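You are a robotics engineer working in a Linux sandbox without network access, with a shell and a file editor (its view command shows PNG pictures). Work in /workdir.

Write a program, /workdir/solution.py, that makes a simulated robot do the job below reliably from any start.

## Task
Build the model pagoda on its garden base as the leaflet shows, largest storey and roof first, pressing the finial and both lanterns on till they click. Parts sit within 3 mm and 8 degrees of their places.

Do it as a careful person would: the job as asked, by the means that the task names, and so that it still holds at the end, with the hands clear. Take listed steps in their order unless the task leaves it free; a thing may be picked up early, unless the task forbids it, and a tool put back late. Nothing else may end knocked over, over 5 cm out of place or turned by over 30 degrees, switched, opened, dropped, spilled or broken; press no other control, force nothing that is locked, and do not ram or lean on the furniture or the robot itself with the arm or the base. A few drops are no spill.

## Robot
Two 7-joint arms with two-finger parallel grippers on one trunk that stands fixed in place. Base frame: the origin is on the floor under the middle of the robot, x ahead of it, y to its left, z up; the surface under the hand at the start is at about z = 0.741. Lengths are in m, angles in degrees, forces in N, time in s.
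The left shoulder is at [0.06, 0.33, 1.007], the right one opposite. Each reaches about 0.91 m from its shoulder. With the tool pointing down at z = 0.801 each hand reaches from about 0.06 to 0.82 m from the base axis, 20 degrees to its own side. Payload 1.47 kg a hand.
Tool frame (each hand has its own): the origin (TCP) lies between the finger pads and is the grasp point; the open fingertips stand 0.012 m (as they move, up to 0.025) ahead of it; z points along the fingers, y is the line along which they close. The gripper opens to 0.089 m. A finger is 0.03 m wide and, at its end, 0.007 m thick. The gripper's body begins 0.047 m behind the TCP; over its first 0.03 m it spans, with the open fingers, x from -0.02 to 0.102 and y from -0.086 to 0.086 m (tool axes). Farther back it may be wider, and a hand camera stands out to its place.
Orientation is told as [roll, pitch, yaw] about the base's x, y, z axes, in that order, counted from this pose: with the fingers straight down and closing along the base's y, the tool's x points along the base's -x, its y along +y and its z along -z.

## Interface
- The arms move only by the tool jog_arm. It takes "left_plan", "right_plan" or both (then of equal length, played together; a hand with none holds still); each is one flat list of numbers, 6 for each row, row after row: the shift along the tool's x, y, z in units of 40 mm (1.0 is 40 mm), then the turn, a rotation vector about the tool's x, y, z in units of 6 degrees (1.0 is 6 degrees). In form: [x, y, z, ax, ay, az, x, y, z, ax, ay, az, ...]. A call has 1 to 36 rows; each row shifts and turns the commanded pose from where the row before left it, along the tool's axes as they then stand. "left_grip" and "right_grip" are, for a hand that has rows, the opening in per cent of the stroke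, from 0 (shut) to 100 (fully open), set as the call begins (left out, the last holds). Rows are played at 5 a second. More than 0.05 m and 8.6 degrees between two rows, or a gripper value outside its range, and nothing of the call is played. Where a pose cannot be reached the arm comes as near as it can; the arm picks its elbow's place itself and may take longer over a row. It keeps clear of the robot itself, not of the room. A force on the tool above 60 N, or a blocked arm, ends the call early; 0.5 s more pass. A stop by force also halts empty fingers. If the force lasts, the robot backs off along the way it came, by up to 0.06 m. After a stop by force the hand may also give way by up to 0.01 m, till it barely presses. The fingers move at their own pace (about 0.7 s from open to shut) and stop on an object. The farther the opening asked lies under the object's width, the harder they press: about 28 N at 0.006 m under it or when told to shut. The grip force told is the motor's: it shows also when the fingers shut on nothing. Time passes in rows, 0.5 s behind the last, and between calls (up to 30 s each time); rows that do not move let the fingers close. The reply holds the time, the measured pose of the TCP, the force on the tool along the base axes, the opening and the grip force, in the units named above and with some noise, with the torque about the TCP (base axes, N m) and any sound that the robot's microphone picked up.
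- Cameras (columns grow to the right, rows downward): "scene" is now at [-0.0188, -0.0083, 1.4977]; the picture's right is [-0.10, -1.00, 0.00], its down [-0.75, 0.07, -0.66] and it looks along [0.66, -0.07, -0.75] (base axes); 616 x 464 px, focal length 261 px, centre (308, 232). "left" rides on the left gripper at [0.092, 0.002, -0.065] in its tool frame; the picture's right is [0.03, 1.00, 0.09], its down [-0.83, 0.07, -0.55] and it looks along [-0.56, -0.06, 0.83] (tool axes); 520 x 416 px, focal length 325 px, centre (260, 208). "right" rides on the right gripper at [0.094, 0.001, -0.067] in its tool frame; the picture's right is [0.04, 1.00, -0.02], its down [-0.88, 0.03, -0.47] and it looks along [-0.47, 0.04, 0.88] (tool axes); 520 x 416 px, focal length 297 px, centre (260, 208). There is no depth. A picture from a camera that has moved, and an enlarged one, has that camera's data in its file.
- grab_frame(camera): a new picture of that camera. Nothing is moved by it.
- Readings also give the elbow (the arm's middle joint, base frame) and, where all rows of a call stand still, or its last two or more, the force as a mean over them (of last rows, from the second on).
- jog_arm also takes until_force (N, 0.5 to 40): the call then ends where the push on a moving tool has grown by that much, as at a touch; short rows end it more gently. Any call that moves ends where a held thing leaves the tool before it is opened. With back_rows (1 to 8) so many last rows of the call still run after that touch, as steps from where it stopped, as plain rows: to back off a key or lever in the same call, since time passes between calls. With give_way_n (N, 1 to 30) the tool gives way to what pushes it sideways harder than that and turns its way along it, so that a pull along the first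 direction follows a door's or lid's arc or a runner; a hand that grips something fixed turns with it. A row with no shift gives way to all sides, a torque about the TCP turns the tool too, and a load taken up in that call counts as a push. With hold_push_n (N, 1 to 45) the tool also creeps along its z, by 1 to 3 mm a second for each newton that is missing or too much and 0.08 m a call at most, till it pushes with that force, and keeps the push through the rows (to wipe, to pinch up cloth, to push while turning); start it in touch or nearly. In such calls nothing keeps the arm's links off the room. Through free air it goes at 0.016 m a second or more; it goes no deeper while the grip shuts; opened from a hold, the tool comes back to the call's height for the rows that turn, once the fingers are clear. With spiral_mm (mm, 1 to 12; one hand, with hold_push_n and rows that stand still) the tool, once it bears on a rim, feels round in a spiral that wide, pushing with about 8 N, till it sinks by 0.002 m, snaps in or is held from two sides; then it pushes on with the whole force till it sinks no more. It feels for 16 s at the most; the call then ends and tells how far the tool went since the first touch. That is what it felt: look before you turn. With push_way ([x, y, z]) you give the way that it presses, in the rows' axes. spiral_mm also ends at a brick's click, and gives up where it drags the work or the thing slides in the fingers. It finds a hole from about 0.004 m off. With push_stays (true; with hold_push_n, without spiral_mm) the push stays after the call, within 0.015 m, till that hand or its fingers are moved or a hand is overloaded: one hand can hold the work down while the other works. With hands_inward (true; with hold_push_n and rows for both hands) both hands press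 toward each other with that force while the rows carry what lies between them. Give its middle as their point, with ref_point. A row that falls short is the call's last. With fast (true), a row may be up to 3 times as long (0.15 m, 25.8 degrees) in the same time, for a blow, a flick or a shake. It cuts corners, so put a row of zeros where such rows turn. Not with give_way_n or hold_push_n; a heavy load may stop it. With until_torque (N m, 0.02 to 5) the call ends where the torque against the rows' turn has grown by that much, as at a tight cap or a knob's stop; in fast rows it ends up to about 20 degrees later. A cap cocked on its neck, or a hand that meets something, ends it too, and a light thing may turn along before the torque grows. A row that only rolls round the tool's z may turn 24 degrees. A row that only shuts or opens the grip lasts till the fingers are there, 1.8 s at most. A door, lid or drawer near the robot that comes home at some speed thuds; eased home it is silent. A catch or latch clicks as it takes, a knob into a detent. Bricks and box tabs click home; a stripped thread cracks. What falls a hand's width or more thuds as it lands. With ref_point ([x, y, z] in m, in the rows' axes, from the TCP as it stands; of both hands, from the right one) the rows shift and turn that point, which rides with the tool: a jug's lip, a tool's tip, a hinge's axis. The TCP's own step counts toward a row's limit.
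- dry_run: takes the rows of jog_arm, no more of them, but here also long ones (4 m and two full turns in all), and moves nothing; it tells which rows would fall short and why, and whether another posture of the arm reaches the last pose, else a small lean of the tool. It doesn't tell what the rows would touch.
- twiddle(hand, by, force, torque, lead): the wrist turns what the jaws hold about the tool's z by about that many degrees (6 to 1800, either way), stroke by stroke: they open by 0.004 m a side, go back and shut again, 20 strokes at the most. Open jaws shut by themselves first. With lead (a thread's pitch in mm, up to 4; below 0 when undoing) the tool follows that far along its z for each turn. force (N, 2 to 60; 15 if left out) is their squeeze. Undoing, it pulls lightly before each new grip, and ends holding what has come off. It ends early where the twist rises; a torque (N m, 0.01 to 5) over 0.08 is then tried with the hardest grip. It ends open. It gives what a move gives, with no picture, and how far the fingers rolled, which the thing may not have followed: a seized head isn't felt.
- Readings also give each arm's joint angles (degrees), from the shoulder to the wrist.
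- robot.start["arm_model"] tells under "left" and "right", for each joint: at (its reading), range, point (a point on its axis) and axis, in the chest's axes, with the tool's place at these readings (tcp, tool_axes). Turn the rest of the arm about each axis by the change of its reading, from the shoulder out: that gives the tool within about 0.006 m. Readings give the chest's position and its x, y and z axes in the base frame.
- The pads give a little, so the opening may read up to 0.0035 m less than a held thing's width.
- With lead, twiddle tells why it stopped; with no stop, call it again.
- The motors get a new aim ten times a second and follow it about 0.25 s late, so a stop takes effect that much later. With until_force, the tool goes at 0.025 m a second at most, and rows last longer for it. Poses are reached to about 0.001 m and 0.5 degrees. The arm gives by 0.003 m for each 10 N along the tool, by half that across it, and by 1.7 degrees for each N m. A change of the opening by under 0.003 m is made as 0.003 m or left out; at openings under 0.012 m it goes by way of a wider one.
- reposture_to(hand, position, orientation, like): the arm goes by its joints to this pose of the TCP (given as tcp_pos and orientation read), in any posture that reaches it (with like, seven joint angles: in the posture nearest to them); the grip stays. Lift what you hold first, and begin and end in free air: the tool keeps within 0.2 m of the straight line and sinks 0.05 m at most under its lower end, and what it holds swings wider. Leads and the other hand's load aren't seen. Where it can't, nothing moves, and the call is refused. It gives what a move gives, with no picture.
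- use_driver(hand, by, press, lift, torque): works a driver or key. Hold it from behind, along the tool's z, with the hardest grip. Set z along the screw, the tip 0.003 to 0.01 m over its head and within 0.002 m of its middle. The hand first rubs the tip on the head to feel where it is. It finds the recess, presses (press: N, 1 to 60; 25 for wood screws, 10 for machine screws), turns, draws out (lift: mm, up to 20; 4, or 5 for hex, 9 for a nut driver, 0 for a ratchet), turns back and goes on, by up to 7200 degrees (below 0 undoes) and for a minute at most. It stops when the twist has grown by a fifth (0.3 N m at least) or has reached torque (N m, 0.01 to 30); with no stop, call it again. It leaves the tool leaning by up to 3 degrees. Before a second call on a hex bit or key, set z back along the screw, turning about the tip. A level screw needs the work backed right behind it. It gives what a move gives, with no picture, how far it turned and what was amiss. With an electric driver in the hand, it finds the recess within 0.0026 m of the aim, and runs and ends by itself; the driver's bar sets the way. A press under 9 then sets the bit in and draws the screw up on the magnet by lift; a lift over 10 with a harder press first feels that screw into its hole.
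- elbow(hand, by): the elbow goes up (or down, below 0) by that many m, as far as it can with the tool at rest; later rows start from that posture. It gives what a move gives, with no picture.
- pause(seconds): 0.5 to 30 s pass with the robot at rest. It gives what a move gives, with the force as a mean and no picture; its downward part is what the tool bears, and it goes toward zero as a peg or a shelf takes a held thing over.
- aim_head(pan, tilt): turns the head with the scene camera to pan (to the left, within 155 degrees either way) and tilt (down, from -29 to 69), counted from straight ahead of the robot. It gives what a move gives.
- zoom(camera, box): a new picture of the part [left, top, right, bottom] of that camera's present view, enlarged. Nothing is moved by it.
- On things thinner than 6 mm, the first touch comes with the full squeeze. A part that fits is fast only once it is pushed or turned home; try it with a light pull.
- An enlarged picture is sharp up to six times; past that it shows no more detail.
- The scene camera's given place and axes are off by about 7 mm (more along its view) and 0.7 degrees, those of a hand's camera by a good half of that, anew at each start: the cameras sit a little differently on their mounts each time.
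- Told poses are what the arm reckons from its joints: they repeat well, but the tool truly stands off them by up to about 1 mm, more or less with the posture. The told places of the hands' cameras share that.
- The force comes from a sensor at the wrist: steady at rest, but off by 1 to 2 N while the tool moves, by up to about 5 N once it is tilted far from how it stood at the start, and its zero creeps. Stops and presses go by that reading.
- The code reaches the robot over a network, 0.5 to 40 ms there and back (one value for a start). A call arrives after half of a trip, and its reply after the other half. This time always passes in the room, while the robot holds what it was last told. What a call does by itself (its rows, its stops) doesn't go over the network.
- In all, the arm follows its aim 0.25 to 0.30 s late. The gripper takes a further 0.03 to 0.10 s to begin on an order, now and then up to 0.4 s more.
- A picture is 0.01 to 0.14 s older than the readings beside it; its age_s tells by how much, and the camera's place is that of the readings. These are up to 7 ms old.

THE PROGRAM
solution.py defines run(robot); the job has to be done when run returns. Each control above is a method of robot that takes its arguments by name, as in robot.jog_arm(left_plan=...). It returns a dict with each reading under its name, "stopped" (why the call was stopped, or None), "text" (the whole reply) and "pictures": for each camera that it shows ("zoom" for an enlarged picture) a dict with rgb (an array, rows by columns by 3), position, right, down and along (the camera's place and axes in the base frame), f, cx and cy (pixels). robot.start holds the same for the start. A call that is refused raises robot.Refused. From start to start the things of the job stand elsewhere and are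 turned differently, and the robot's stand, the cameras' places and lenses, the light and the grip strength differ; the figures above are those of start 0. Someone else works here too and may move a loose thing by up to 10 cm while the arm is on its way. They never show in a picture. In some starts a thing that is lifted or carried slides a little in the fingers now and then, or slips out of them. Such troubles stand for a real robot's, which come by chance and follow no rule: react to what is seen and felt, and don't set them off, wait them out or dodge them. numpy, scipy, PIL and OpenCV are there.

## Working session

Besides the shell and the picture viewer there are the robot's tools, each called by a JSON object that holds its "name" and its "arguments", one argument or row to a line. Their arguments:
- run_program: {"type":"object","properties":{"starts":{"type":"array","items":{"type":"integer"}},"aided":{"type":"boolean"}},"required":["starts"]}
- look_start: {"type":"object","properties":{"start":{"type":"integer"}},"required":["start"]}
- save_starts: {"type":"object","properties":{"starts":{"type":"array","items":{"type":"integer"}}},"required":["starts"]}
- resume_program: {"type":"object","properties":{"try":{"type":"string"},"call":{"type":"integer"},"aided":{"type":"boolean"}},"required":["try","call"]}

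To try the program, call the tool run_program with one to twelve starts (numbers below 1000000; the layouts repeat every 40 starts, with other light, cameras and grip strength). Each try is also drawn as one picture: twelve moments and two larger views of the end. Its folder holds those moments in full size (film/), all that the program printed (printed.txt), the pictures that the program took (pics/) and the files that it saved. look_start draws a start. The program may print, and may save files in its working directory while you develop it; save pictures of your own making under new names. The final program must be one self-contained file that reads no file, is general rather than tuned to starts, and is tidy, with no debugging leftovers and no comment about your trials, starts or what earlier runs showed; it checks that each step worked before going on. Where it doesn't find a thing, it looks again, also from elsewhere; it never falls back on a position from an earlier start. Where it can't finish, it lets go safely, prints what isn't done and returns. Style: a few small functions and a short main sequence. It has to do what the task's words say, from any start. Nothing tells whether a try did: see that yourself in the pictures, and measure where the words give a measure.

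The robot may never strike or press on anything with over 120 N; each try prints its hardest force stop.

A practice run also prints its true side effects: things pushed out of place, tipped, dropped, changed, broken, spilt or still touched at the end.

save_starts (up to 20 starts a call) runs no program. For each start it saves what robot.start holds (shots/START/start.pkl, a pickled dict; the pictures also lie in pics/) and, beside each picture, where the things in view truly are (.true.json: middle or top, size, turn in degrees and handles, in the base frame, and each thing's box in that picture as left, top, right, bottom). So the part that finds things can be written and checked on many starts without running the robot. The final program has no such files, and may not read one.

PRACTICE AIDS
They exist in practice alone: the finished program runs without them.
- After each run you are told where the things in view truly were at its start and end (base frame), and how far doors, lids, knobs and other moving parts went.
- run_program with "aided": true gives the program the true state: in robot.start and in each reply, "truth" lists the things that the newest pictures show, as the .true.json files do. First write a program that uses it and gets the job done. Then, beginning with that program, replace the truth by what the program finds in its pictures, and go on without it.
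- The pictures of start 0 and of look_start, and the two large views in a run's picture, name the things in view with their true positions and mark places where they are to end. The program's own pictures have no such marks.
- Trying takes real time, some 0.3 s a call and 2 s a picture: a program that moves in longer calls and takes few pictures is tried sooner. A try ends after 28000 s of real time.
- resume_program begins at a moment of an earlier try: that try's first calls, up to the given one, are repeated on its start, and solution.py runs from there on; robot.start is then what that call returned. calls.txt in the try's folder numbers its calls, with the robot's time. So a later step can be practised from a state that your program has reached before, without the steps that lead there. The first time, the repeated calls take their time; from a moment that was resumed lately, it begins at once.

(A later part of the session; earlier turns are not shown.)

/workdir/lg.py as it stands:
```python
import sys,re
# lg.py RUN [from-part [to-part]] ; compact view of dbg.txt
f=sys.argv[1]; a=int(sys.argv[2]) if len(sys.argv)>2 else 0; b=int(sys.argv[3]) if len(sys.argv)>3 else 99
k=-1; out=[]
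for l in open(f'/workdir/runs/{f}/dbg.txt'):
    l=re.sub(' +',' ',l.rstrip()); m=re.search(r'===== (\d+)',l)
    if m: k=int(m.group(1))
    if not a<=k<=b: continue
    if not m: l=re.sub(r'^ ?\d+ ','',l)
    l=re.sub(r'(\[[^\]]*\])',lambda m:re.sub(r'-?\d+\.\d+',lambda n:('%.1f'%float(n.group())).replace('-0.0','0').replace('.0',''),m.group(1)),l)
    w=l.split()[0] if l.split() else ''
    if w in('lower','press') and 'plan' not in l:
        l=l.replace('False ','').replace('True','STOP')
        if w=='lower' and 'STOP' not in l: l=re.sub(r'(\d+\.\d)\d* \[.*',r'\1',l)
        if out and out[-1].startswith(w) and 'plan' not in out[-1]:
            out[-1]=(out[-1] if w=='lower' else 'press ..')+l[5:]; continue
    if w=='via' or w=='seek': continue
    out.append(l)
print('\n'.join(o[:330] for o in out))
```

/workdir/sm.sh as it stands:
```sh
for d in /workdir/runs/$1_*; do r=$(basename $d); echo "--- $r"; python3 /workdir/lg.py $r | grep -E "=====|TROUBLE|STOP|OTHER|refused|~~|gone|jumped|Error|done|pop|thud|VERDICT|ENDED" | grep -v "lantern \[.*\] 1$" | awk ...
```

{"name": "run_program", "arguments": {
  "starts": [14,16,20,25,26,27,28,30,32,33,34,35],
  "aided": true
}}

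```text
start 14: the program ran to its end; ended at 1461 s after 1112 calls; force stops 0; side effects: none; picture: runs/036_start14/film.png
truly, at the start (base frame, m): pagoda storey middle [0.57, -0.292, 0.776], turned -86.0 degrees; pagoda roof middle [0.703, 0.151, 0.767], turned 79.0 degrees; pagoda storey middle [0.567, -0.215, 0.773], turned 44.0 degrees; pagoda roof middle [0.674, 0.034, 0.767], turned 81.0 degrees; pagoda storey middle [0.555, -0.454, 0.773], turned -86.0 degrees; pagoda roof middle [0.595, 0.211, 0.767], turned -180.0 degrees; pagoda storey middle [0.562, -0.375, 0.773], turned 77.0 degrees; pagoda roof middle [0.549, 0.091, 0.767], turned -37.0 degrees; pagoda storey middle [0.636, -0.247, 0.773], turned -116.0 degrees; pagoda roof middle [0.684, 0.268, 0.767], turned -78.0 degrees; spire block middle [0.652, -0.294, 0.763], turned -164.0 degrees; ringed spire middle [0.675, -0.213, 0.776], turned -174.0 degrees; stone stair middle [0.539, -0.136, 0.764], turned 107.0 degrees; spire finial middle [0.718, -0.551, 0.756], turned -157.0 degrees; stone lantern middle [0.693, -0.329, 0.775], turned -96.0 degrees; green craft board middle [0.636, -0.104, 0.767], turned -93.0 degrees
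truly, at the end (base frame, m): pagoda roof middle [0.676, -0.106, 0.898], turned 177.0 degrees; pagoda roof middle [0.676, -0.106, 0.935], turned -93.0 degrees; pagoda storey middle [0.676, -0.107, 0.952], turned -93.0 degrees; pagoda roof middle [0.676, -0.107, 0.971], turned -93.0 degrees; spire block middle [0.676, -0.107, 0.979], turned 177.0 degrees; ringed spire middle [0.677, -0.107, 1.003], turned -172.0 degrees; spire finial middle [0.676, -0.106, 1.037], turned -106.0 degrees
truly, parts that move: wind-up radio crank turns from 0 (shut) to 360 (open) degrees: -0 at the start, -0 to -0 on the way, -0 at the end; counters drawer slides from 0 (shut) to 95 (open) mm: 0 at the start, 0 to 0 on the way, 0 at the end; left pencil drawer slides from 0 (shut) to 300 (open) mm: 0 at the start, 0 to 0 on the way, 0 at the end; right pencil drawer slides from 0 (shut) to 300 (open) mm: 0 at the start, 0 to 0 on the way, 0 at the end

start 16: the program ran to its end; ended at 1350 s after 1131 calls; force stops 0; side effects: none; picture: runs/036_start16/film.png
truly, at the start (base frame, m): pagoda storey middle [0.592, -0.313, 0.769], turned -152.0 degrees; pagoda roof middle [0.767, 0.133, 0.76], turned 92.0 degrees; pagoda storey middle [0.588, -0.461, 0.766], turned 158.0 degrees; pagoda roof middle [0.656, 0.199, 0.76], turned 77.0 degrees; pagoda storey middle [0.589, -0.243, 0.766], turned -144.0 degrees; pagoda roof middle [0.76, 0.013, 0.76], turned 12.0 degrees; pagoda storey middle [0.569, -0.384, 0.766], turned -173.0 degrees; pagoda roof middle [0.802, 0.245, 0.76], turned 107.0 degrees; pagoda storey middle [0.648, -0.239, 0.766], turned -77.0 degrees; pagoda roof middle [0.624, 0.077, 0.76], turned -48.0 degrees; heart pillar middle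 [0.723, -0.508, 0.882], turned 156.0 degrees; spire block middle [0.672, -0.334, 0.755], turned 33.0 degrees; ringed spire middle [0.65, -0.496, 0.769], turned 98.0 degrees; stone stair middle [0.722, -0.223, 0.756], turned -80.0 degrees; spire finial middle [0.728, -0.461, 0.756], turned 27.0 degrees; stone lantern middle [0.715, -0.345, 0.768], turned -170.0 degrees
truly, at the end (base frame, m): pagoda roof middle [0.723, -0.119, 0.855], turned 85.0 degrees; pagoda roof middle [0.723, -0.119, 0.892], turned -5.0 degrees; pagoda storey middle [0.723, -0.119, 0.909], turned 175.0 degrees; pagoda roof middle [0.723, -0.119, 0.929], turned 85.0 degrees; pagoda storey middle [0.723, -0.119, 0.946], turned -95.0 degrees; pagoda roof middle [0.724, -0.12, 0.966], turned -95.0 degrees; spire block middle [0.723, -0.12, 0.973], turned -5.0 degrees; ringed spire middle [0.723, -0.12, 0.998], turned 119.0 degrees; spire finial middle [0.723, -0.12, 1.032], turned -143.0 degrees

start 20: the program ran to its end; ended at 1312 s after 1040 calls; force stops 0; side effects: none; picture: runs/036_start20/film.png
truly, at the start (base frame, m): pagoda storey middle [0.469, -0.456, 0.764], turned 45.0 degrees; pagoda roof middle [0.486, 0.218, 0.755], turned 84.0 degrees; pagoda storey middle [0.459, -0.322, 0.761], turned -173.0 degrees; pagoda roof middle [0.482, 0.107, 0.755], turned 175.0 degrees; pagoda storey middle [0.456, -0.236, 0.761], turned -152.0 degrees; pagoda roof middle [0.593, 0.141, 0.755], turned 176.0 degrees; pagoda storey middle [0.448, -0.38, 0.761], turned -84.0 degrees; pagoda roof middle [0.593, 0.023, 0.755], turned 79.0 degrees; pagoda storey middle [0.565, -0.216, 0.761], turned -47.0 degrees; pagoda roof middle [0.645, 0.303, 0.755],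 turned 163.0 degrees; heart pillar middle [0.606, -0.489, 0.874], turned 40.0 degrees; spire block middle [0.526, -0.311, 0.751], turned -2.0 degrees; ringed spire middle [0.671, -0.094, 0.756], turned 70.0 degrees; stone stair middle [0.617, -0.558, 0.744], turned -80.0 degrees; spire finial middle [0.523, -0.411, 0.757], turned 105.0 degrees; stone lantern middle [0.616, -0.308, 0.763], turned 2.0 degrees
truly, at the end (base frame, m): pagoda roof middle [0.58, -0.108, 0.811], turned 89.0 degrees; pagoda roof middle [0.58, -0.108, 0.847], turned 88.0 degrees; pagoda roof middle [0.58, -0.108, 0.884], turned 178.0 degrees; pagoda storey middle [0.58, -0.108, 0.901], turned -92.0 degrees; pagoda roof middle [0.58, -0.108, 0.92], turned 88.0 degrees; pagoda storey middle [0.58, -0.108, 0.937], turned -2.0 degrees; pagoda roof middle [0.58, -0.108, 0.957], turned -92.0 degrees; spire block middle [0.58, -0.108, 0.964], turned -2.0 degrees; ringed spire middle [0.58, -0.108, 0.988], turned 131.0 degrees; spire finial middle [0.579, -0.108, 1.021], turned -174.0 degrees; stone lantern middle [0.501, -0.059, 0.777], turned 44.0 degrees; washers drawer middle [0.52, -0.811, 1.081], slid to 0.0 (shut 0.0, open 0.095); cells drawer middle [0.52, -0.811, 1.14], slid to 0.0 (shut 0.0, open 0.095); spares drawer middle [0.52, -0.811, 1.022], slid to 0.0 (shut 0.0, open 0.095)
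truly, parts that move: left pencil drawer slides from 0 (shut) to 300 (open) mm: 44.8 at the start, 44.8 to 44.8 on the way, 44.8 at the end; wind-up radio crank turns from 0 (shut) to 360 (open) degrees: -0 at the start, -0 to -0 on the way, -0 at the end; calculator clear button slides from 0 (shut) to 2 (open) mm: -0 at the start, -0 to -0 on the way, -0 at the end; calculator zero button slides from 0 (shut) to 2 (open) mm: -0 at the start, -0 to -0 on the way, -0 at the end; spares drawer slides from 0 (shut) to 95 (open) mm: 0 at the start, 0 to 0 on the way, 0 at the end; washers drawer slides from 0 (shut) to 95 (open) mm: 0 at the start, 0 to 0 on the way, 0 at the end; cells drawer slides from 0 (shut) to 95 (open) mm: 0 at the start, 0 to 0 on the way, 0 at the end

start 25: the program ran to its end; ended at 1336 s after 1060 calls; force stops 0; side effects: none; picture: runs/036_start25/film.png
truly, at the start (base frame, m): pagoda storey middle [0.513, -0.474, 0.774], turned 134.0 degrees; pagoda roof middle [0.684, 0.095, 0.765], turned 85.0 degrees; pagoda storey middle [0.533, -0.335, 0.771], turned 152.0 degrees; pagoda roof middle [0.703, -0.022, 0.765], turned -10.0 degrees; pagoda storey middle [0.531, -0.267, 0.771], turned -97.0 degrees; pagoda roof middle [0.555, 0.18, 0.765], turned 82.0 degrees; pagoda storey middle [0.521, -0.393, 0.771], turned -40.0 degrees; pagoda roof middle [0.544, 0.056, 0.765], turned 130.0 degrees; pagoda storey middle [0.598, -0.272, 0.771], turned -162.0 degrees; pagoda roof middle [0.759, 0.272, 0.763], turned 75.0 degrees; spire block middle [0.613, -0.352, 0.761], turned 50.0 degrees; ringed spire middle [0.736, -0.263, 0.767], turned -180.0 degrees; stone stair middle [0.679, -0.265, 0.762], turned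 51.0 degrees; spire finial middle [0.627, -0.531, 0.762], turned -17.0 degrees; stone lantern middle [0.656, -0.363, 0.774], turned -48.0 degrees; stone lantern middle [0.684, -0.512, 0.765], turned -151.0 degrees
truly, at the end (base frame, m): pagoda roof middle [0.664, -0.148, 0.821], turned 83.0 degrees; pagoda roof middle [0.665, -0.148, 0.857], turned -7.0 degrees; pagoda roof middle [0.665, -0.147, 0.893], turned -7.0 degrees; pagoda storey middle [0.665, -0.147, 0.91], turned -7.0 degrees; pagoda roof middle [0.665, -0.147, 0.929], turned 83.0 degrees; pagoda storey middle [0.665, -0.147, 0.946], turned 173.0 degrees; pagoda roof middle [0.665, -0.147, 0.965], turned -7.0 degrees; spire block middle [0.664, -0.147, 0.972], turned 83.0 degrees; ringed spire middle [0.664, -0.147, 0.996], turned 150.0 degrees; spire finial middle [0.664, -0.147, 1.029], turned -168.0 degrees
truly, parts that move: wind-up radio crank turns from 0 (shut) to 360 (open) degrees: -0 at the start, -0 to -0 on the way, -0 at the end; left pencil drawer slides from 0 (shut) to 300 (open) mm: 0 at the start, 0 to 0 on the way, 0 at the end; spares drawer slides from 0 (shut) to 95 (open) mm: 0 at the start, 0 to 0 on the way, 0 at the end; washers drawer slides from 0 (shut) to 95 (open) mm: 0 at the start, 0 to 0 on the way, 0 at the end; calculator equals button slides from 0 (shut) to 2 (open) mm: -0 at the start, -0 to -0 on the way, -0 at the end; calculator zero button slides from 0 (shut) to 2 (open) mm: -0 at the start, -0 to -0 on the way, -0 at the end; calculator clear button slides from 0 (shut) to 2 (open) mm: -0 at the start, -0 to -0 on the way, -0 at the end

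start 26: the program ran to its end; ended at 1399 s after 1114 calls; force stops 0; side effects: none; picture: runs/036_start26/film.png
truly, at the start (base frame, m): pagoda storey middle [0.566, -0.366, 0.765], turned -6.0 degrees; pagoda roof middle [0.752, 0.113, 0.756], turned 70.0 degrees; pagoda storey middle [0.603, -0.499, 0.761], turned -166.0 degrees; pagoda roof middle [0.646, 0.18, 0.756], turned 69.0 degrees; pagoda storey middle [0.597, -0.257, 0.761], turned 69.0 degrees; pagoda roof middle [0.739, -0.015, 0.756], turned -18.0 degrees; pagoda storey middle [0.553, -0.44, 0.761], turned -18.0 degrees; pagoda roof middle [0.605, 0.045, 0.756], turned -56.0 degrees; pagoda storey middle [0.656, -0.27, 0.761], turned 160.0 degrees; pagoda roof middle [0.771, 0.224, 0.756], turned -8.0 degrees; spire block middle [0.651, -0.364, 0.751], turned 179.0 degrees; ringed spire middle [0.712, -0.487, 0.765], turned 174.0 degrees; stone stair middle [0.548, -0.263, 0.752], turned 75.0 degrees; stone lantern middle [0.73, -0.362, 0.764], turned -147.0 degrees; stone lantern middle [0.673, -0.526, 0.755], turned 120.0 degrees; green craft board middle [0.672, -0.149, 0.756], turned -96.0 degrees
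truly, at the end (base frame, m): pagoda roof middle [0.713, -0.153, 0.814], turned 85.0 degrees; pagoda roof middle [0.713, -0.153, 0.852], turned -5.0 degrees; pagoda roof middle [0.713, -0.153, 0.89], turned -5.0 degrees; pagoda storey middle [0.713, -0.153, 0.907], turned -5.0 degrees; pagoda roof middle [0.713, -0.153, 0.928], turned -95.0 degrees; pagoda storey middle [0.713, -0.153, 0.945], turned 86.0 degrees; pagoda roof middle [0.713, -0.153, 0.965], turned -4.0 degrees; spire block middle [0.712, -0.153, 0.973], turned 175.0 degrees; ringed spire middle [0.712, -0.153, 0.998], turned -151.0 degrees; spire finial middle [0.712, -0.153, 1.032], turned -158.0 degrees; stone lantern middle [0.635, -0.097, 0.778], turned -118.0 degrees; stone lantern middle [0.625, -0.194, 0.778], turned -132.0 degrees

start 27: the program ran to its end; ended at 1272 s after 998 calls; force stops 0; side effects: none; picture: runs/036_start27/film.png
truly, at the start (base frame, m): pagoda storey middle [0.477, -0.137, 0.76], turned -20.0 degrees; pagoda roof middle [0.568, 0.346, 0.751], turned 95.0 degrees; pagoda storey middle [0.489, -0.28, 0.757], turned -55.0 degrees; pagoda roof middle [0.423, 0.415, 0.751], turned -93.0 degrees; pagoda storey middle [0.469, -0.048, 0.757], turned 63.0 degrees; pagoda roof middle [0.576, 0.226, 0.751], turned 11.0 degrees; pagoda storey middle [0.476, -0.208, 0.757], turned 62.0 degrees; pagoda roof middle [0.467, 0.28, 0.751], turned 13.0 degrees; pagoda storey middle [0.538, -0.062, 0.757], turned -41.0 degrees; pagoda roof middle [0.605, 0.464, 0.751], turned -173.0 degrees; heart pillar middle [0.657, -0.308, 0.876], turned 87.0 degrees; spire block middle [0.566, -0.101, 0.747], turned -95.0 degrees; ringed spire middle [0.587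, -0.323, 0.76], turned -79.0 degrees; stone stair middle [0.576, -0.163, 0.748], turned -179.0 degrees; spire finial middle [0.558, -0.254, 0.753], turned -88.0 degrees; stone lantern middle [0.631, -0.117, 0.76], turned 119.0 degrees
truly, at the end (base frame, m): pagoda roof middle [0.581, 0.085, 0.81], turned 96.0 degrees; pagoda roof middle [0.581, 0.085, 0.848], turned -84.0 degrees; pagoda roof middle [0.582, 0.084, 0.886], turned 6.0 degrees; pagoda roof middle [0.581, 0.085, 0.924], turned 5.0 degrees; pagoda storey middle [0.581, 0.085, 0.942], turned 5.0 degrees; pagoda roof middle [0.582, 0.085, 0.963], turned -175.0 degrees; spire block middle [0.582, 0.085, 0.97], turned -85.0 degrees; ringed spire middle [0.582, 0.085, 0.996], turned -16.0 degrees; spire finial middle [0.582, 0.085, 1.03], turned -102.0 degrees; stone lantern middle [0.503, 0.029, 0.774], turned 180.0 degrees; wind-up radio mode switch middle [0.515, 0.593, 0.764], slid to 0.0 (shut 0.0, open 0.016); wind-up radio middle [0.547, 0.619, 0.775], turned -82.0 degrees; bunch of keys middle [0.419, 0.645, 0.736], turned -2.0 degrees
truly, parts that move: cells drawer slides from 0 (shut) to 95 (open) mm: 0 at the start, 0 to 0 on the way, 0 at the end; washers drawer slides from 0 (shut) to 95 (open) mm: 0 at the start, 0 to 0 on the way, 0 at the end; spares drawer slides from 0 (shut) to 95 (open) mm: 0 at the start, 0 to 0 on the way, 0 at the end; wind-up radio crank turns from 0 (shut) to 360 (open) degrees: -0 at the start, -0 to -0 on the way, -0 at the end; wind-up radio mode switch slides from 0 (shut) to 16 (open) mm: 0 at the start, 0 to 0 on the way, 0 at the end

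start 28: the program ran to its end; ended at 1423 s after 1177 calls; force stops 0; side effects: none; picture: runs/036_start28/film.png
truly, at the start (base frame, m): pagoda storey middle [0.493, -0.229, 0.761], turned 1.0 degrees; pagoda roof middle [0.668, 0.239, 0.751], turned 94.0 degrees; pagoda storey middle [0.51, -0.365, 0.757], turned 87.0 degrees; pagoda roof middle [0.541, 0.194, 0.751], turned 84.0 degrees; pagoda storey middle [0.491, -0.134, 0.757], turned 94.0 degrees; pagoda roof middle [0.557, 0.307, 0.751], turned -111.0 degrees; pagoda storey middle [0.496, -0.303, 0.757], turned 46.0 degrees; pagoda roof middle [0.649, 0.121, 0.751], turned 15.0 degrees; pagoda storey middle [0.589, -0.13, 0.757], turned -131.0 degrees; pagoda roof middle [0.717, 0.408, 0.751], turned 80.0 degrees; heart pillar middle [0.619, -0.415, 0.876], turned -164.0 degrees; spire block middle [0.585, -0.231, 0.747], turned -82.0 degrees; ringed spire middle [0.661, -0.462, 0.753], turned -129.0 degrees; stone stair middle [0.64, -0.133, 0.748], turned 101.0 degrees; spire finial middle [0.608, -0.368, 0.748], turned -122.0 degrees; stone lantern middle [0.663, -0.23, 0.76], turned 159.0 degrees
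truly, at the end (base frame, m): pagoda roof middle [0.636, -0.013, 0.848], turned 86.0 degrees; pagoda roof middle [0.636, -0.013, 0.886], turned -94.0 degrees; pagoda roof middle [0.637, -0.013, 0.924], turned -4.0 degrees; pagoda storey middle [0.636, -0.013, 0.942], turned -94.0 degrees; pagoda roof middle [0.637, -0.013, 0.962], turned -94.0 degrees; spire block middle [0.637, -0.013, 0.969], turned -94.0 degrees; ringed spire middle [0.637, -0.014, 0.995], turned -17.0 degrees; spire finial middle [0.637, -0.014, 1.029], turned -144.0 degrees
truly, parts that move: cells drawer slides from 0 (shut) to 95 (open) mm: 0 at the start, 0 to 0 on the way, 0 at the end; washers drawer slides from 0 (shut) to 95 (open) mm: 0 at the start, 0 to 0 on the way, 0 at the end; spares drawer slides from 0 (shut) to 95 (open) mm: 0 at the start, 0 to 0 on the way, 0 at the end

start 30: the program ran to its end; ended at 1192 s after 983 calls; force stops 0; side effects: none; picture: runs/036_start30/film.png
truly, at the start (base frame, m): pagoda storey middle [0.512, -0.193, 0.776], turned -179.0 degrees; pagoda roof middle [0.64, 0.258, 0.767], turned 98.0 degrees; pagoda storey middle [0.483, -0.337, 0.773], turned 90.0 degrees; pagoda roof middle [0.523, 0.346, 0.767], turned -177.0 degrees; pagoda storey middle [0.489, -0.118, 0.773], turned -85.0 degrees; pagoda roof middle [0.645, 0.141, 0.767], turned -173.0 degrees; pagoda storey middle [0.514, -0.253, 0.773], turned -31.0 degrees; pagoda roof middle [0.51, 0.198, 0.767], turned 125.0 degrees; pagoda storey middle [0.55, -0.129, 0.773], turned -14.0 degrees; pagoda roof middle [0.651, 0.442, 0.764], turned -22.0 degrees; heart pillar middle [0.637, -0.371, 0.885], turned 33.0 degrees; spire block middle [0.564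, -0.198, 0.763], turned 18.0 degrees; ringed spire middle [0.447, -0.124, 0.768], turned 92.0 degrees; stone stair middle [0.667, -0.142, 0.764], turned -136.0 degrees; spire finial middle [0.572, -0.329, 0.764], turned -122.0 degrees; stone lantern middle [0.623, -0.202, 0.775], turned 3.0 degrees
truly, at the end (base frame, m): pagoda roof middle [0.615, 0.007, 0.822], turned 88.0 degrees; pagoda roof middle [0.615, 0.007, 0.858], turned 178.0 degrees; pagoda roof middle [0.616, 0.007, 0.894], turned 178.0 degrees; pagoda roof middle [0.616, 0.007, 0.93], turned 178.0 degrees; pagoda storey middle [0.615, 0.007, 0.947], turned -2.0 degrees; pagoda roof middle [0.615, 0.007, 0.966], turned 178.0 degrees; spire block middle [0.615, 0.007, 0.973], turned -2.0 degrees; ringed spire middle [0.615, 0.007, 0.998], turned 147.0 degrees; spire finial middle [0.615, 0.007, 1.03], turned -143.0 degrees; stone lantern middle [0.537, 0.056, 0.788], turned 22.0 degrees; folded glasses middle [0.595, -0.539, 0.77], turned 80.0 degrees
truly, parts that move: washers drawer slides from 0 (shut) to 95 (open) mm: 0 at the start, 0 to 0 on the way, 0 at the end; cells drawer slides from 0 (shut) to 95 (open) mm: 0 at the start, 0 to 0 on the way, 0 at the end; spares drawer slides from 0 (shut) to 95 (open) mm: 0 at the start, 0 to 0 on the way, 0 at the end; fuses drawer slides from 0 (shut) to 95 (open) mm: 0 at the start, 0 to 0 on the way, 0 at the end

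start 32: the program ran to its end; ended at 1869 s after 1406 calls; force stops 0; side effects: none; picture: runs/036_start32/film.png
truly, at the start (base frame, m): pagoda storey middle [0.467, -0.289, 0.769], turned 102.0 degrees; pagoda roof middle [0.627, 0.152, 0.76], turned 77.0 degrees; pagoda storey middle [0.488, -0.222, 0.766], turned 98.0 degrees; pagoda roof middle [0.517, 0.241, 0.76], turned -56.0 degrees; pagoda storey middle [0.468, -0.461, 0.766], turned 116.0 degrees; pagoda roof middle [0.614, 0.036, 0.76], turned 0.0 degrees; pagoda storey middle [0.469, -0.375, 0.766], turned -135.0 degrees; pagoda roof middle [0.509, 0.104, 0.76], turned 20.0 degrees; pagoda storey middle [0.555, -0.192, 0.766], turned 80.0 degrees; pagoda roof middle [0.676, 0.341, 0.758], turned 121.0 degrees; heart pillar middle [0.597, -0.456, 0.882], turned 173.0 degrees; spire block middle [0.519, -0.275, 0.756], turned -144.0 degrees; ringed spire middle [0.638, -0.209, 0.769], turned 155.0 degrees; stone stair middle [0.642, -0.468, 0.757], turned 52.0 degrees; spire finial middle [0.56, -0.498, 0.756], turned -119.0 degrees; stone lantern middle [0.615, -0.325, 0.769], turned 71.0 degrees
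truly, at the end (base frame, m): pagoda roof middle [0.594, -0.091, 0.854], turned -4.0 degrees; pagoda roof middle [0.594, -0.091, 0.892], turned -94.0 degrees; pagoda roof middle [0.594, -0.092, 0.929], turned -5.0 degrees; pagoda storey middle [0.594, -0.091, 0.946], turned 175.0 degrees; pagoda roof middle [0.594, -0.091, 0.966], turned -95.0 degrees; spire block middle [0.594, -0.092, 0.973], turned 175.0 degrees; ringed spire middle [0.594, -0.092, 0.998], turned 98.0 degrees; spire finial middle [0.594, -0.092, 1.032], turned 106.0 degrees; stone lantern middle [0.509, -0.133, 0.782], turned 84.0 degrees
truly, parts that move: wind-up radio crank turns from 0 (shut) to 360 (open) degrees: -0 at the start, -0 to -0 on the way, -0 at the end; wind-up radio mode switch slides from 0 (shut) to 16 (open) mm: 0 at the start, 0 to 0 on the way, 0 at the end; right pencil drawer slides from 0 (shut) to 300 (open) mm: 0 at the start, 0 to 0 on the way, 0 at the end; calculator plus button slides from 0 (shut) to 2 (open) mm: -0 at the start, -0 to -0 on the way, -0 at the end; calculator equals button slides from 0 (shut) to 2 (open) mm: -0 at the start, -0 to -0 on the way, -0 at the end; calculator clear button slides from 0 (shut) to 2 (open) mm: -0 at the start, -0 to -0 on the way, -0 at the end; calculator zero button slides from 0 (shut) to 2 (open) mm: -0 at the start, -0 to -0 on the way, -0 at the end; top desk drawer slides from 0 (shut) to 364 (open) mm: 0 at the start, 0 to 0 on the way, 0 at the end

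start 33: the program ran to its end; ended at 3904 s after 2684 calls; force stops 1, the hardest at 83 N; side effects: pg pillar was dropped, not set down; picture: runs/036_start33/film.png
truly, at the start (base frame, m): pagoda storey middle [0.543, -0.163, 0.775], turned 114.0 degrees; pagoda roof middle [0.616, 0.294, 0.766], turned 106.0 degrees; pagoda storey middle [0.553, -0.337, 0.771], turned 111.0 degrees; pagoda roof middle [0.493, 0.346, 0.766], turned 7.0 degrees; pagoda storey middle [0.52, -0.084, 0.771], turned 68.0 degrees; pagoda roof middle [0.639, 0.18, 0.766], turned -172.0 degrees; pagoda storey middle [0.554, -0.249, 0.771], turned 3.0 degrees; pagoda roof middle [0.507, 0.226, 0.766], turned -54.0 degrees; pagoda storey middle [0.618, -0.093, 0.771], turned -155.0 degrees; pagoda roof middle [0.629, 0.436, 0.766], turned -16.0 degrees; heart pillar middle [0.705, -0.323, 0.884], turned -150.0 degrees; spire block middle [0.6, -0.163, 0.761], turned -171.0 degrees; ringed spire middle [0.719, -0.181, 0.774], turned -103.0 degrees; stone stair middle [0.64, -0.338, 0.762], turned 10.0 degrees; spire finial middle [0.717, -0.286, 0.762], turned -78.0 degrees; stone lantern middle [0.673, -0.157, 0.774], turned -49.0 degrees
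truly, at the end (base frame, m): pagoda storey middle [0.626, 0.045, 0.799], turned 96.0 degrees; pagoda roof middle [0.626, 0.045, 0.821], turned 96.0 degrees; pagoda roof middle [0.626, 0.045, 0.857], turned 6.0 degrees; pagoda storey middle [0.626, 0.045, 0.874], turned 96.0 degrees; pagoda roof middle [0.626, 0.045, 0.893], turned -174.0 degrees; pagoda roof middle [0.626, 0.045, 0.93], turned 6.0 degrees; heart pillar middle [0.734, 0.005, 0.753], turned 1.0 degrees; ringed spire middle [0.719, -0.181, 0.774], turned -103.0 degrees; stone stair middle [0.581, 0.041, 0.772], turned -83.0 degrees; stone lantern middle [0.544, 0.084, 0.787], turned -17.0 degrees; stone lantern middle [0.553, -0.008, 0.787], turned -119.0 degrees
truly, parts that move: wind-up radio crank turns from 0 (shut) to 360 (open) degrees: -0 at the start, -0 to -0 on the way, -0 at the end; washers drawer slides from 0 (shut) to 95 (open) mm: 0 at the start, 0 to 0 on the way, 0 at the end; cells drawer slides from 0 (shut) to 95 (open) mm: 0 at the start, 0 to 0 on the way, 0 at the end; right pencil drawer slides from 0 (shut) to 300 (open) mm: 0 at the start, 0 to 0 on the way, 0 at the end; calculator plus button slides from 0 (shut) to 2 (open) mm: -0 at the start, -0 to -0 on the way, -0 at the end; calculator minus button slides from 0 (shut) to 2 (open) mm: -0 at the start, -0 to -0 on the way, -0 at the end; calculator equals button slides from 0 (shut) to 2 (open) mm: -0 at the start, -0 to -0 on the way, -0 at the end; wind-up radio mode switch slides from 0 (shut) to 16 (open) mm: 0 at the start, 0 to 0 on the way, 0 at the end

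start 34: the program ran to its end; ended at 1473 s after 1223 calls; force stops 0; side effects: none; picture: runs/036_start34/film.png
truly, at the start (base frame, m): pagoda storey middle [0.605, -0.109, 0.769], turned 36.0 degrees; pagoda roof middle [0.544, 0.431, 0.759], turned 97.0 degrees; pagoda storey middle [0.603, -0.265, 0.765], turned -24.0 degrees; pagoda roof middle [0.678, 0.256, 0.759], turned 88.0 degrees; pagoda storey middle [0.576, -0.024, 0.765], turned 0.0 degrees; pagoda roof middle [0.663, 0.384, 0.759], turned 155.0 degrees; pagoda storey middle [0.589, -0.183, 0.765], turned -136.0 degrees; pagoda roof middle [0.557, 0.314, 0.759], turned 94.0 degrees; pagoda storey middle [0.676, -0.014, 0.765], turned -115.0 degrees; pagoda roof middle [0.67, 0.497, 0.759], turned 154.0 degrees; heart pillar middle [0.761, -0.273, 0.883], turned -128.0 degrees; spire block middle [0.683, -0.077, 0.755], turned -121.0 degrees; ringed spire middle [0.769, 0.15, 0.761], turned -80.0 degrees; stone stair middle [0.601, -0.317, 0.756], turned 176.0 degrees; spire finial middle [0.721, -0.228, 0.756], turned 56.0 degrees; stone lantern middle [0.729, -0.086, 0.768], turned 101.0 degrees
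truly, at the end (base frame, m): pagoda storey middle [0.684, 0.116, 0.794], turned 6.0 degrees; pagoda roof middle [0.683, 0.116, 0.818], turned 96.0 degrees; pagoda roof middle [0.684, 0.115, 0.856], turned 95.0 degrees; pagoda roof middle [0.683, 0.116, 0.894], turned -175.0 degrees; pagoda storey middle [0.683, 0.116, 0.911], turned -85.0 degrees; pagoda roof middle [0.683, 0.116, 0.932], turned 95.0 degrees; pagoda storey middle [0.683, 0.116, 0.949], turned -85.0 degrees; pagoda roof middle [0.682, 0.117, 0.97], turned -175.0 degrees; spire block middle [0.683, -0.077, 0.755], turned -121.0 degrees; stone stair middle [0.636, 0.112, 0.766], turned -84.0 degrees; stone lantern middle [0.597, 0.157, 0.782], turned 123.0 degrees; stone lantern middle [0.607, 0.06, 0.782], turned 153.0 degrees
truly, parts that move: spares drawer slides from 0 (shut) to 95 (open) mm: 0 at the start, 0 to 0 on the way, 0 at the end; washers drawer slides from 0 (shut) to 95 (open) mm: 0 at the start, 0 to 0 on the way, 0 at the end; wind-up radio crank turns from 0 (shut) to 360 (open) degrees: -0 at the start, -0 to -0 on the way, -0 at the end; cells drawer slides from 0 (shut) to 95 (open) mm: 0 at the start, 0 to 0 on the way, 0 at the end; top desk drawer slides from 0 (shut) to 364 (open) mm: 0 at the start, 0 to 0 on the way, 0 at the end; left pencil drawer slides from 0 (shut) to 300 (open) mm: 0 at the start, 0 to 0 on the way, 0 at the end; calculator clear button slides from 0 (shut) to 2 (open) mm: -0 at the start, -0 to -0 on the way, -0 at the end; calculator equals button slides from 0 (shut) to 2 (open) mm: -0 at the start, -0 to -0 on the way, -0 at the end

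start 35: the program ran to its end; ended at 1484 s after 1235 calls; force stops 0; side effects: none; picture: runs/036_start35/film.png
truly, at the start (base frame, m): pagoda storey middle [0.547, -0.186, 0.757], turned 81.0 degrees; pagoda roof middle [0.718, 0.243, 0.748], turned 85.0 degrees; pagoda storey middle [0.544, -0.338, 0.753], turned -33.0 degrees; pagoda roof middle [0.608, 0.324, 0.748], turned 84.0 degrees; pagoda storey middle [0.544, -0.113, 0.753], turned 92.0 degrees; pagoda roof middle [0.719, 0.132, 0.748], turned -7.0 degrees; pagoda storey middle [0.557, -0.283, 0.753], turned -131.0 degrees; pagoda roof middle [0.759, 0.387, 0.748], turned 38.0 degrees; pagoda storey middle [0.623, -0.104, 0.753], turned 98.0 degrees; pagoda roof middle [0.588, 0.193, 0.748], turned -83.0 degrees; heart pillar middle [0.684, -0.382, 0.866], turned -73.0 degrees; spire block middle [0.619, -0.186, 0.744], turned -167.0 degrees; ringed spire middle [0.675, -0.441, 0.749], turned 67.0 degrees; stone stair middle [0.716, -0.164, 0.744], turned 78.0 degrees; spire finial middle [0.697, -0.354, 0.744], turned 97.0 degrees; stone lantern middle [0.69, -0.197, 0.756], turned -178.0 degrees
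truly, at the end (base frame, m): pagoda roof middle [0.682, -0.005, 0.839], turned 85.0 degrees; pagoda roof middle [0.682, -0.005, 0.875], turned -5.0 degrees; pagoda storey middle [0.682, -0.005, 0.892], turned 175.0 degrees; pagoda roof middle [0.682, -0.005, 0.911], turned -5.0 degrees; pagoda storey middle [0.682, -0.005, 0.928], turned 85.0 degrees; pagoda roof middle [0.681, -0.005, 0.947], turned -95.0 degrees; spire block middle [0.681, -0.005, 0.954], turned 176.0 degrees; ringed spire middle [0.682, -0.005, 0.978], turned 145.0 degrees; spire finial middle [0.682, -0.005, 1.011], turned -127.0 degrees
```

```bash
cd /workdir; N=14 W=130 sh sm.sh 036; cat /tmp/reh.txt | grep -v repostures
```

```text
--- 036_start14
[16 finial call] OTHER POSTURE [8.6 -8.1 1.4 123.9 -2.8 23.4 -35] [31.6 15.3 0.3 124.2 -5.2 -39.6 -56.7] [72.9 22.4 -51 122.6 -20.
~~ 1087 jog_arm spire finial [ 1. -2. 0.] 1
~~ 1090 jog_arm spire finial [-1. 2. 0.] 1
~~ 1095 jog_arm spire finial [ 1. -2. -1.] 1
~~ 1098 jog_arm spire block [ 0. -2. 0.] 1
~~ 1100 jog_arm pagoda storey [ 2. -1. 0.] pagoda roof [ 2. -1. 1.] spire block [2. 1. 0.] ringed spire [3. 0. 1.] 5
~~ 1101 jog_arm pagoda storey [-2. 0. 0.] pagoda roof [-2. 0. -1.] spire block [-2. 0. 0.] ringed spire [-2. 0. -1.] 5
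VERDICT [-0.6 -0.2 -1.1 0 -0.1] worst [1 0.6 1.7 0 0.1] unseen [3]
done 1461.400 calls 1112 built 17
--- 036_start16
[1 right lantern] TROUBLE the fingers do not hold the right lantern as they should
lower STOP [-0.1 0.5] 1.403 [-0.1 0.5 0.5]
[13 pillar call] ~~ 865 jog_arm pagoda storey [-1. 2. 0.] pagoda roof [-1. 3. 0.] pagoda storey [-1. 3. 0.] pagoda roof [-1. 4. 0.
lower STOP [2.3 -1.7] 47.689 [-0.2 0.5 0.8] STOP [0.6 -2.4] 8.706 [-0.5 0.4 1] [1.1 -2.5] 2.2
[14 spire block] ~~ 930 jog_arm pagoda roof [ 0. -2. 0.] pagoda storey [ 1. -2. 0.] pagoda roof [ 1. -2. 0.] pagoda storey [ 1. -3
[15 ringed spire] lower STOP [-0.4 -1] 45.238 [-0.8 1 1.6] STOP [0.1 -0.2] 45.065 [-0.7 0.8 1.8] STOP [0.6 0.3] 45.094 [-1 0.4 1.5
lower STOP [-0.1 -0.1] 45.070 [-0.7 0.7 1.7] STOP [-0.1 -1.5] 45.070 [-1.1 0.7 1.5]
~~ 1014 jog_arm pagoda storey [-1. 2. -1.] 1
lower STOP [0.6 -1.1] 44.924 [-0.6 0.4 1.2]
~~ 1016 jog_arm heart pillar [-1. 2. 0.] 1
lower STOP [1.2 -0.1] 44.907 [-0.9 0.4 1.4] STOP [0.3 1.8] 45.216 [-0.6 0.7 1.6] STOP [0.1 0.5] 44.951 [-0.9 0.4 1.7] STOP [-1.7 -
lower STOP [0.1 -0.3] 45.401 [-0.9 0.3 1.3] [0.8 -0.6] 0.3
[16 finial call] ~~ 1110 jog_arm spire finial [ 0. -2. 0.] 1
~~ 1118 jog_arm spire finial [ 0. 1. -2.] 1
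--- 036_start20
[2 stair call] refused right <608.3 -288.2 804.4 y-2.6 t132.3> [-0.3 -14.5 4.4 131.3 -15.9 16.4 20.5] [12.8 28.6 -2.9 141.8 14.4 -
[5 storey 2] ~~ 434 reposture_to pagoda storey [2. 4. 0.] 1
TROUBLE the storey 2 is no longer where it was
[15 ringed spire] OTHER POSTURE [23 -34.4 -14.6 140.2 -1.8 32.8 -43.8] [59.7 -36.5 -29.6 157 -4.4 -23.2 -73.7] [68.8 -39.6 -30.5 1
[16 finial call] ~~ 1028 jog_arm spire finial [ 0. 0. -2.] 1
VERDICT [0.5 0.2 0.6 0 -0.6] worst [1 0.4 0.7 0 1] unseen [3]
done 1312.100 calls 1040 built 17
--- 036_start25
[0 left lantern] lower STOP [-0.2 -0.7] 4.759 [-0.4 0.1 -0.4] [0 -0.1] 1.5
[3 storey 1] OTHER POSTURE [-17.5 -7.7 -0.5 155 0.2 12.9 -0.6] [-41.3 1.3 2.5 144 31 42.6 -41.2] [-22.4 1.2 -16.2 144.1 31.6 42.5 
lower STOP [-0.6 -0.8] 2.233 [-1.4 0.7 -0.7] STOP [0.5 -0.5] 1.833 [-1.2 0.7 -1.7] [0.4 -0.1] 0.4
[5 storey 2] OTHER POSTURE [-1.3 -7.4 0.4 155.5 1.4 12.1 -1.8] [23.1 1 -2.5 144.6 -31.2 43 41.2] [3.8 1 17 144.5 -31.8 43.3 41.7]
[13 pillar call] jumped [0.3 0.4]
[16 finial call] VERDICT [1 1.1 -1 0 -0.5] worst [0.7 1.6 1.7 0 1] unseen [3]
done 1335.800 calls 1060 built 17
--- 036_start26
[13 pillar call] ~~ 850 jog_arm pagoda storey [2. 0. 0.] 1
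[14 spire block] OTHER POSTURE [4.2 14 -6.9 100.6 -26.2 3 46.2] [13.2 37.1 -10.7 89.5 -37 -40 73.9] [43.4 60.5 -73.8 81.1 -31.5 -5
[15 ringed spire] OTHER POSTURE [2.3 13.3 -4.9 100.8 -27.2 3.4 46.8] [12.2 36 -9.6 89.7 -37.9 -39.3 74.7] [43.6 59.9 -74.5 81.1 -3
[16 finial call] ~~ 1100 jog_arm spire finial [ 0. 1. -2.] 1
VERDICT [0 0.8 0 0 0.6] worst [1 0.7 0.8 0 1] unseen [3]
done 1399.300 calls 1114 built 17
--- 036_start27
[9 storey 4] refused right <440.6 -239.8 835.6 y46.3 t160.0> [37.5 18.4 2.1 153.5 1 -71.9 -0.5] [14.9 -8.4 -2.4 156 34.9 18.8 -65.
OTHER POSTURE [37.5 18.4 2.1 153.5 1 -71.9 -0.5] [14.9 -8.4 -2.4 156 34.9 18.8 -65.7] [31.6 -9.3 -19.9 156.9 29.2 17.2 -61.9]
[16 finial call] OTHER POSTURE [-12.8 -32.1 -0.2 123.2 -0.2 89.1 -12.8] [35.6 -67.5 4.5 151.7 -13.8 37.7 -39.3] [-36.2 -58.2 19.5 
~~ 986 jog_arm spire finial [ 1. 0. -2.] 1
VERDICT [0.4 -0.5 0.9 0 0] worst [0.9 1.3 0.7 0 0.6] unseen [3]
done 1271.700 calls 998 built 17
--- 036_start28
[1 right lantern] !! 217 reposture_to [[heard thud]] stopped (right hand): the held thing left the tool; the commanded pose is now
TROUBLE the fingers do not hold the right lantern as they should
[2 stair call] lower STOP [-0.5 0.4] 4.267 [0 0.2 -0.5] STOP [0.6 -1.1] 4.176 [-0.6 0.1 -0.4] STOP [0.1 1.3] 4.202 [0.1 0.1 -0.1] 
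lower STOP [-0.6 0.2] 3.731 [-0.2 0 -0.2] [0.6 -0.8] 1.5
[3 storey 1] jumped [0.2 0.5]
[10 roof 4] OTHER POSTURE [3.8 -37.9 8.2 145.6 1 31.3 -1.3] [19.9 -43.3 16.1 167.2 2.5 -24.7 9] [1.9 -46.2 18.6 165.2 -34.5 -28.1 
[16 finial call] VERDICT [0.2 0.7 -0.6 0 -0.2] worst [1.1 1 1.7 0 1] unseen [3]
done 1423.300 calls 1177 built 17
--- 036_start30
[13 pillar call] ~~ 815 jog_arm pagoda storey [2. 1. 0.] 1
[16 finial call] ~~ 969 jog_arm spire finial [ 1. 0. -2.] 1
VERDICT [0.4 0.1 -0.7 0 -0.1] worst [1 0.5 1.5 0 0.1] unseen [3]
done 1192.400 calls 983 built 17
--- 036_start32
[0 left lantern] lower STOP [0.2 0.5] 4.843 [-0.1 0.5 0] [-0.1 0.1] 1.4
[1 right lantern] TROUBLE the right arm finds no free way
[2 stair call] ~~ 349 jog_arm stone stair [ 1. -6. -4.] 1
~~ 367 jog_arm stone stair [ 1. 14. 0.] 1
~~ 368 jog_arm stone stair [ 0. -2. 2.] 1
~~ 369 jog_arm stone stair [ 0. 1. -2.] 1
~~ 391 jog_arm stone stair [ -1. -15. 0.] 1
      2 TROUBLE there is no room to grip the stair
lower [-0.1 0.6] 2.3 STOP [0.1 0.7] 2.132 [0.2 0.2 0.1]
jumped [0.4 0.4]
[3 storey 1] OTHER POSTURE [48 -7.1 -1.7 146.9 -62.3 73.8 78.7] [5.8 0.4 0 139.9 0 39.6 83.8] [28.1 0.6 -22.4 139.8 0.5 39.6 83.4]
~~ 568 jog_arm pagoda storey [ 2. -11. 0.] 1
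TROUBLE the fingers do not hold the storey 1 as they should
gone storey 2
--- 036_start33
[0 left lantern] lower STOP [-0.4 0] 4.660 [-0.4 -0.1 0.1] [-0.2 0.4] 2.3
[1 right lantern] ~~ 240 jog_arm stone lantern [-1. 0. 4.] stone lantern [-1. 0. 4.] 2
~~ 241 jog_arm stone lantern [-1. 0. -5.] stone lantern [-1. 0. -5.] 2
[5 storey 2] OTHER POSTURE [35.6 -1.8 -6.2 156.6 -5.8 -34.7 2.4] [-8.8 -0.1 1.7 143.4 30.8 23.5 -63.5] [17.6 -0.2 -24.8 143.7 31 2
[13 pillar call] jumped [0.4 0.5]
lower STOP [0.8 -0.8] 80.711 [-0.3 -0.3 0.4] STOP [0.6 -1] 44.811 [-0.3 -0.5 0.3] [0.7 0.5] 1.5
jumped [0.3 0.4]
~~ 949 jog_arm pagoda roof [ 2. -1. 0.] 1
jumped [0.3 0.5]
~~ 1071 jog_arm pagoda roof [-2. -1. -1.] 1
~~ 1130 jog_arm pagoda storey [-2. 0. 0.] 1
jumped [0.3 0.5]
~~ 1190 jog_arm pagoda storey [ 2. -1. 0.] 1
jumped [0.3 0.5]
--- 036_start34
[1 right lantern] lower STOP [0.9 0.4] 4.668 [0.6 -0.3 -0.3] [0.6 -0.5] 2.3
[2 stair call] jumped [0.3 0.3]
TROUBLE the stair cannot be lined up with its place
jumped [0.4 0.4]
[13 pillar call] TROUBLE the pillar cannot be lined up with its place
TROUBLE there is no room to grip the pillar
jumped [0.2 0.3]
      5 TROUBLE there is no room to grip the pillar
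ENDED there is no room to grip the pillar
VERDICT [-0.2 0.1 -0.9 0 -0.7] worst [2 1 1.2 0 1] unseen [14 15 16]
done 1473.400 calls 1223 built 13
--- 036_start35
[0 left lantern] lower STOP [-0.2 -0.1] 4.965 [-0.1 -0.6 0.1] [-0.3 -0.3] 1.3
[2 stair call] TROUBLE the stair is no longer where it was
TROUBLE the stair cannot be lined up with its place
jumped [0.4 0.5]
lower STOP [-0.7 0.2] 3.749 [1.1 0 0.8] [0.4 -0.2] 0.7
[16 finial call] VERDICT [0.3 -0.1 -1.4 0 -0.1] worst [1 0.7 2 0 1] unseen [3]
done 1483.900 calls 1235 built 17
layout 36
 left lantern r c4.2 w17 h-14 t4>h2 t4 (mat)
 right lantern r c1.1 w34 h-43 t-3>h-55 t-2 (mat)
Traceback (most recent call last):
 File "/workdir/dev/sim.py", line 61, in <module>
 rig=load(s); print('layout',s); t=time.time()
 File "/workdir/dev/sim.py", line 54, in load
 rig,_,S=scene(int(s)); Q=pickle.load(open(f'../data/p{s}.pkl','rb'))
 ~~~~~^^^^^^^^
 File "/workdir/dev/t7.py", line 4, in scene
 S=load(s); rig=Rig(Fake(s)); furnish(rig,S['base'],S['scale'])
 File "/workdir/dev/t4.py", line 3, in load
 S=pickle.load(open(f'/workdir/data/s{s}.pkl','rb')); S['views']=[UNPACK(v) for v in S['views']]
 ~~~~^^^^^^^^^^^^^^^^^^^^^^^^^^^^^^^^
FileNotFoundError: [Errno 2] No such file or directory: '/workdir/data/s37.pkl'
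layout 10
 right lantern r c5.9 w17 h-3 t14>h2 t14 (mat)
Traceback (most recent call last):
 File "/workdir/dev/sim.py", line 61, in <module>
 rig=load(s); print('layout',s); t=time.time()
 File "/workdir/dev/sim.py", line 54, in load
 rig,_,S=scene(int(s)); Q=pickle.load(open(f'../data/p{s}.pkl','rb'))
 ~~~~~^^^^^^^^
 File "/workdir/dev/t7.py", line 4, in scene
 S=load(s); rig=Rig(Fake(s)); furnish(rig,S['base'],S['scale'])
 File "/workdir/dev/t4.py", line 3, in load
 S=pickle.load(open(f'/workdir/data/s{s}.pkl','rb')); S['views']=[UNPACK(v) for v in S['views']]
 ~~~~^^^^^^^^^^^^^^^^^^^^^^^^^^^^^^^^
FileNotFoundError: [Errno 2] No such file or directory: '/workdir/data/s11.pkl'
```

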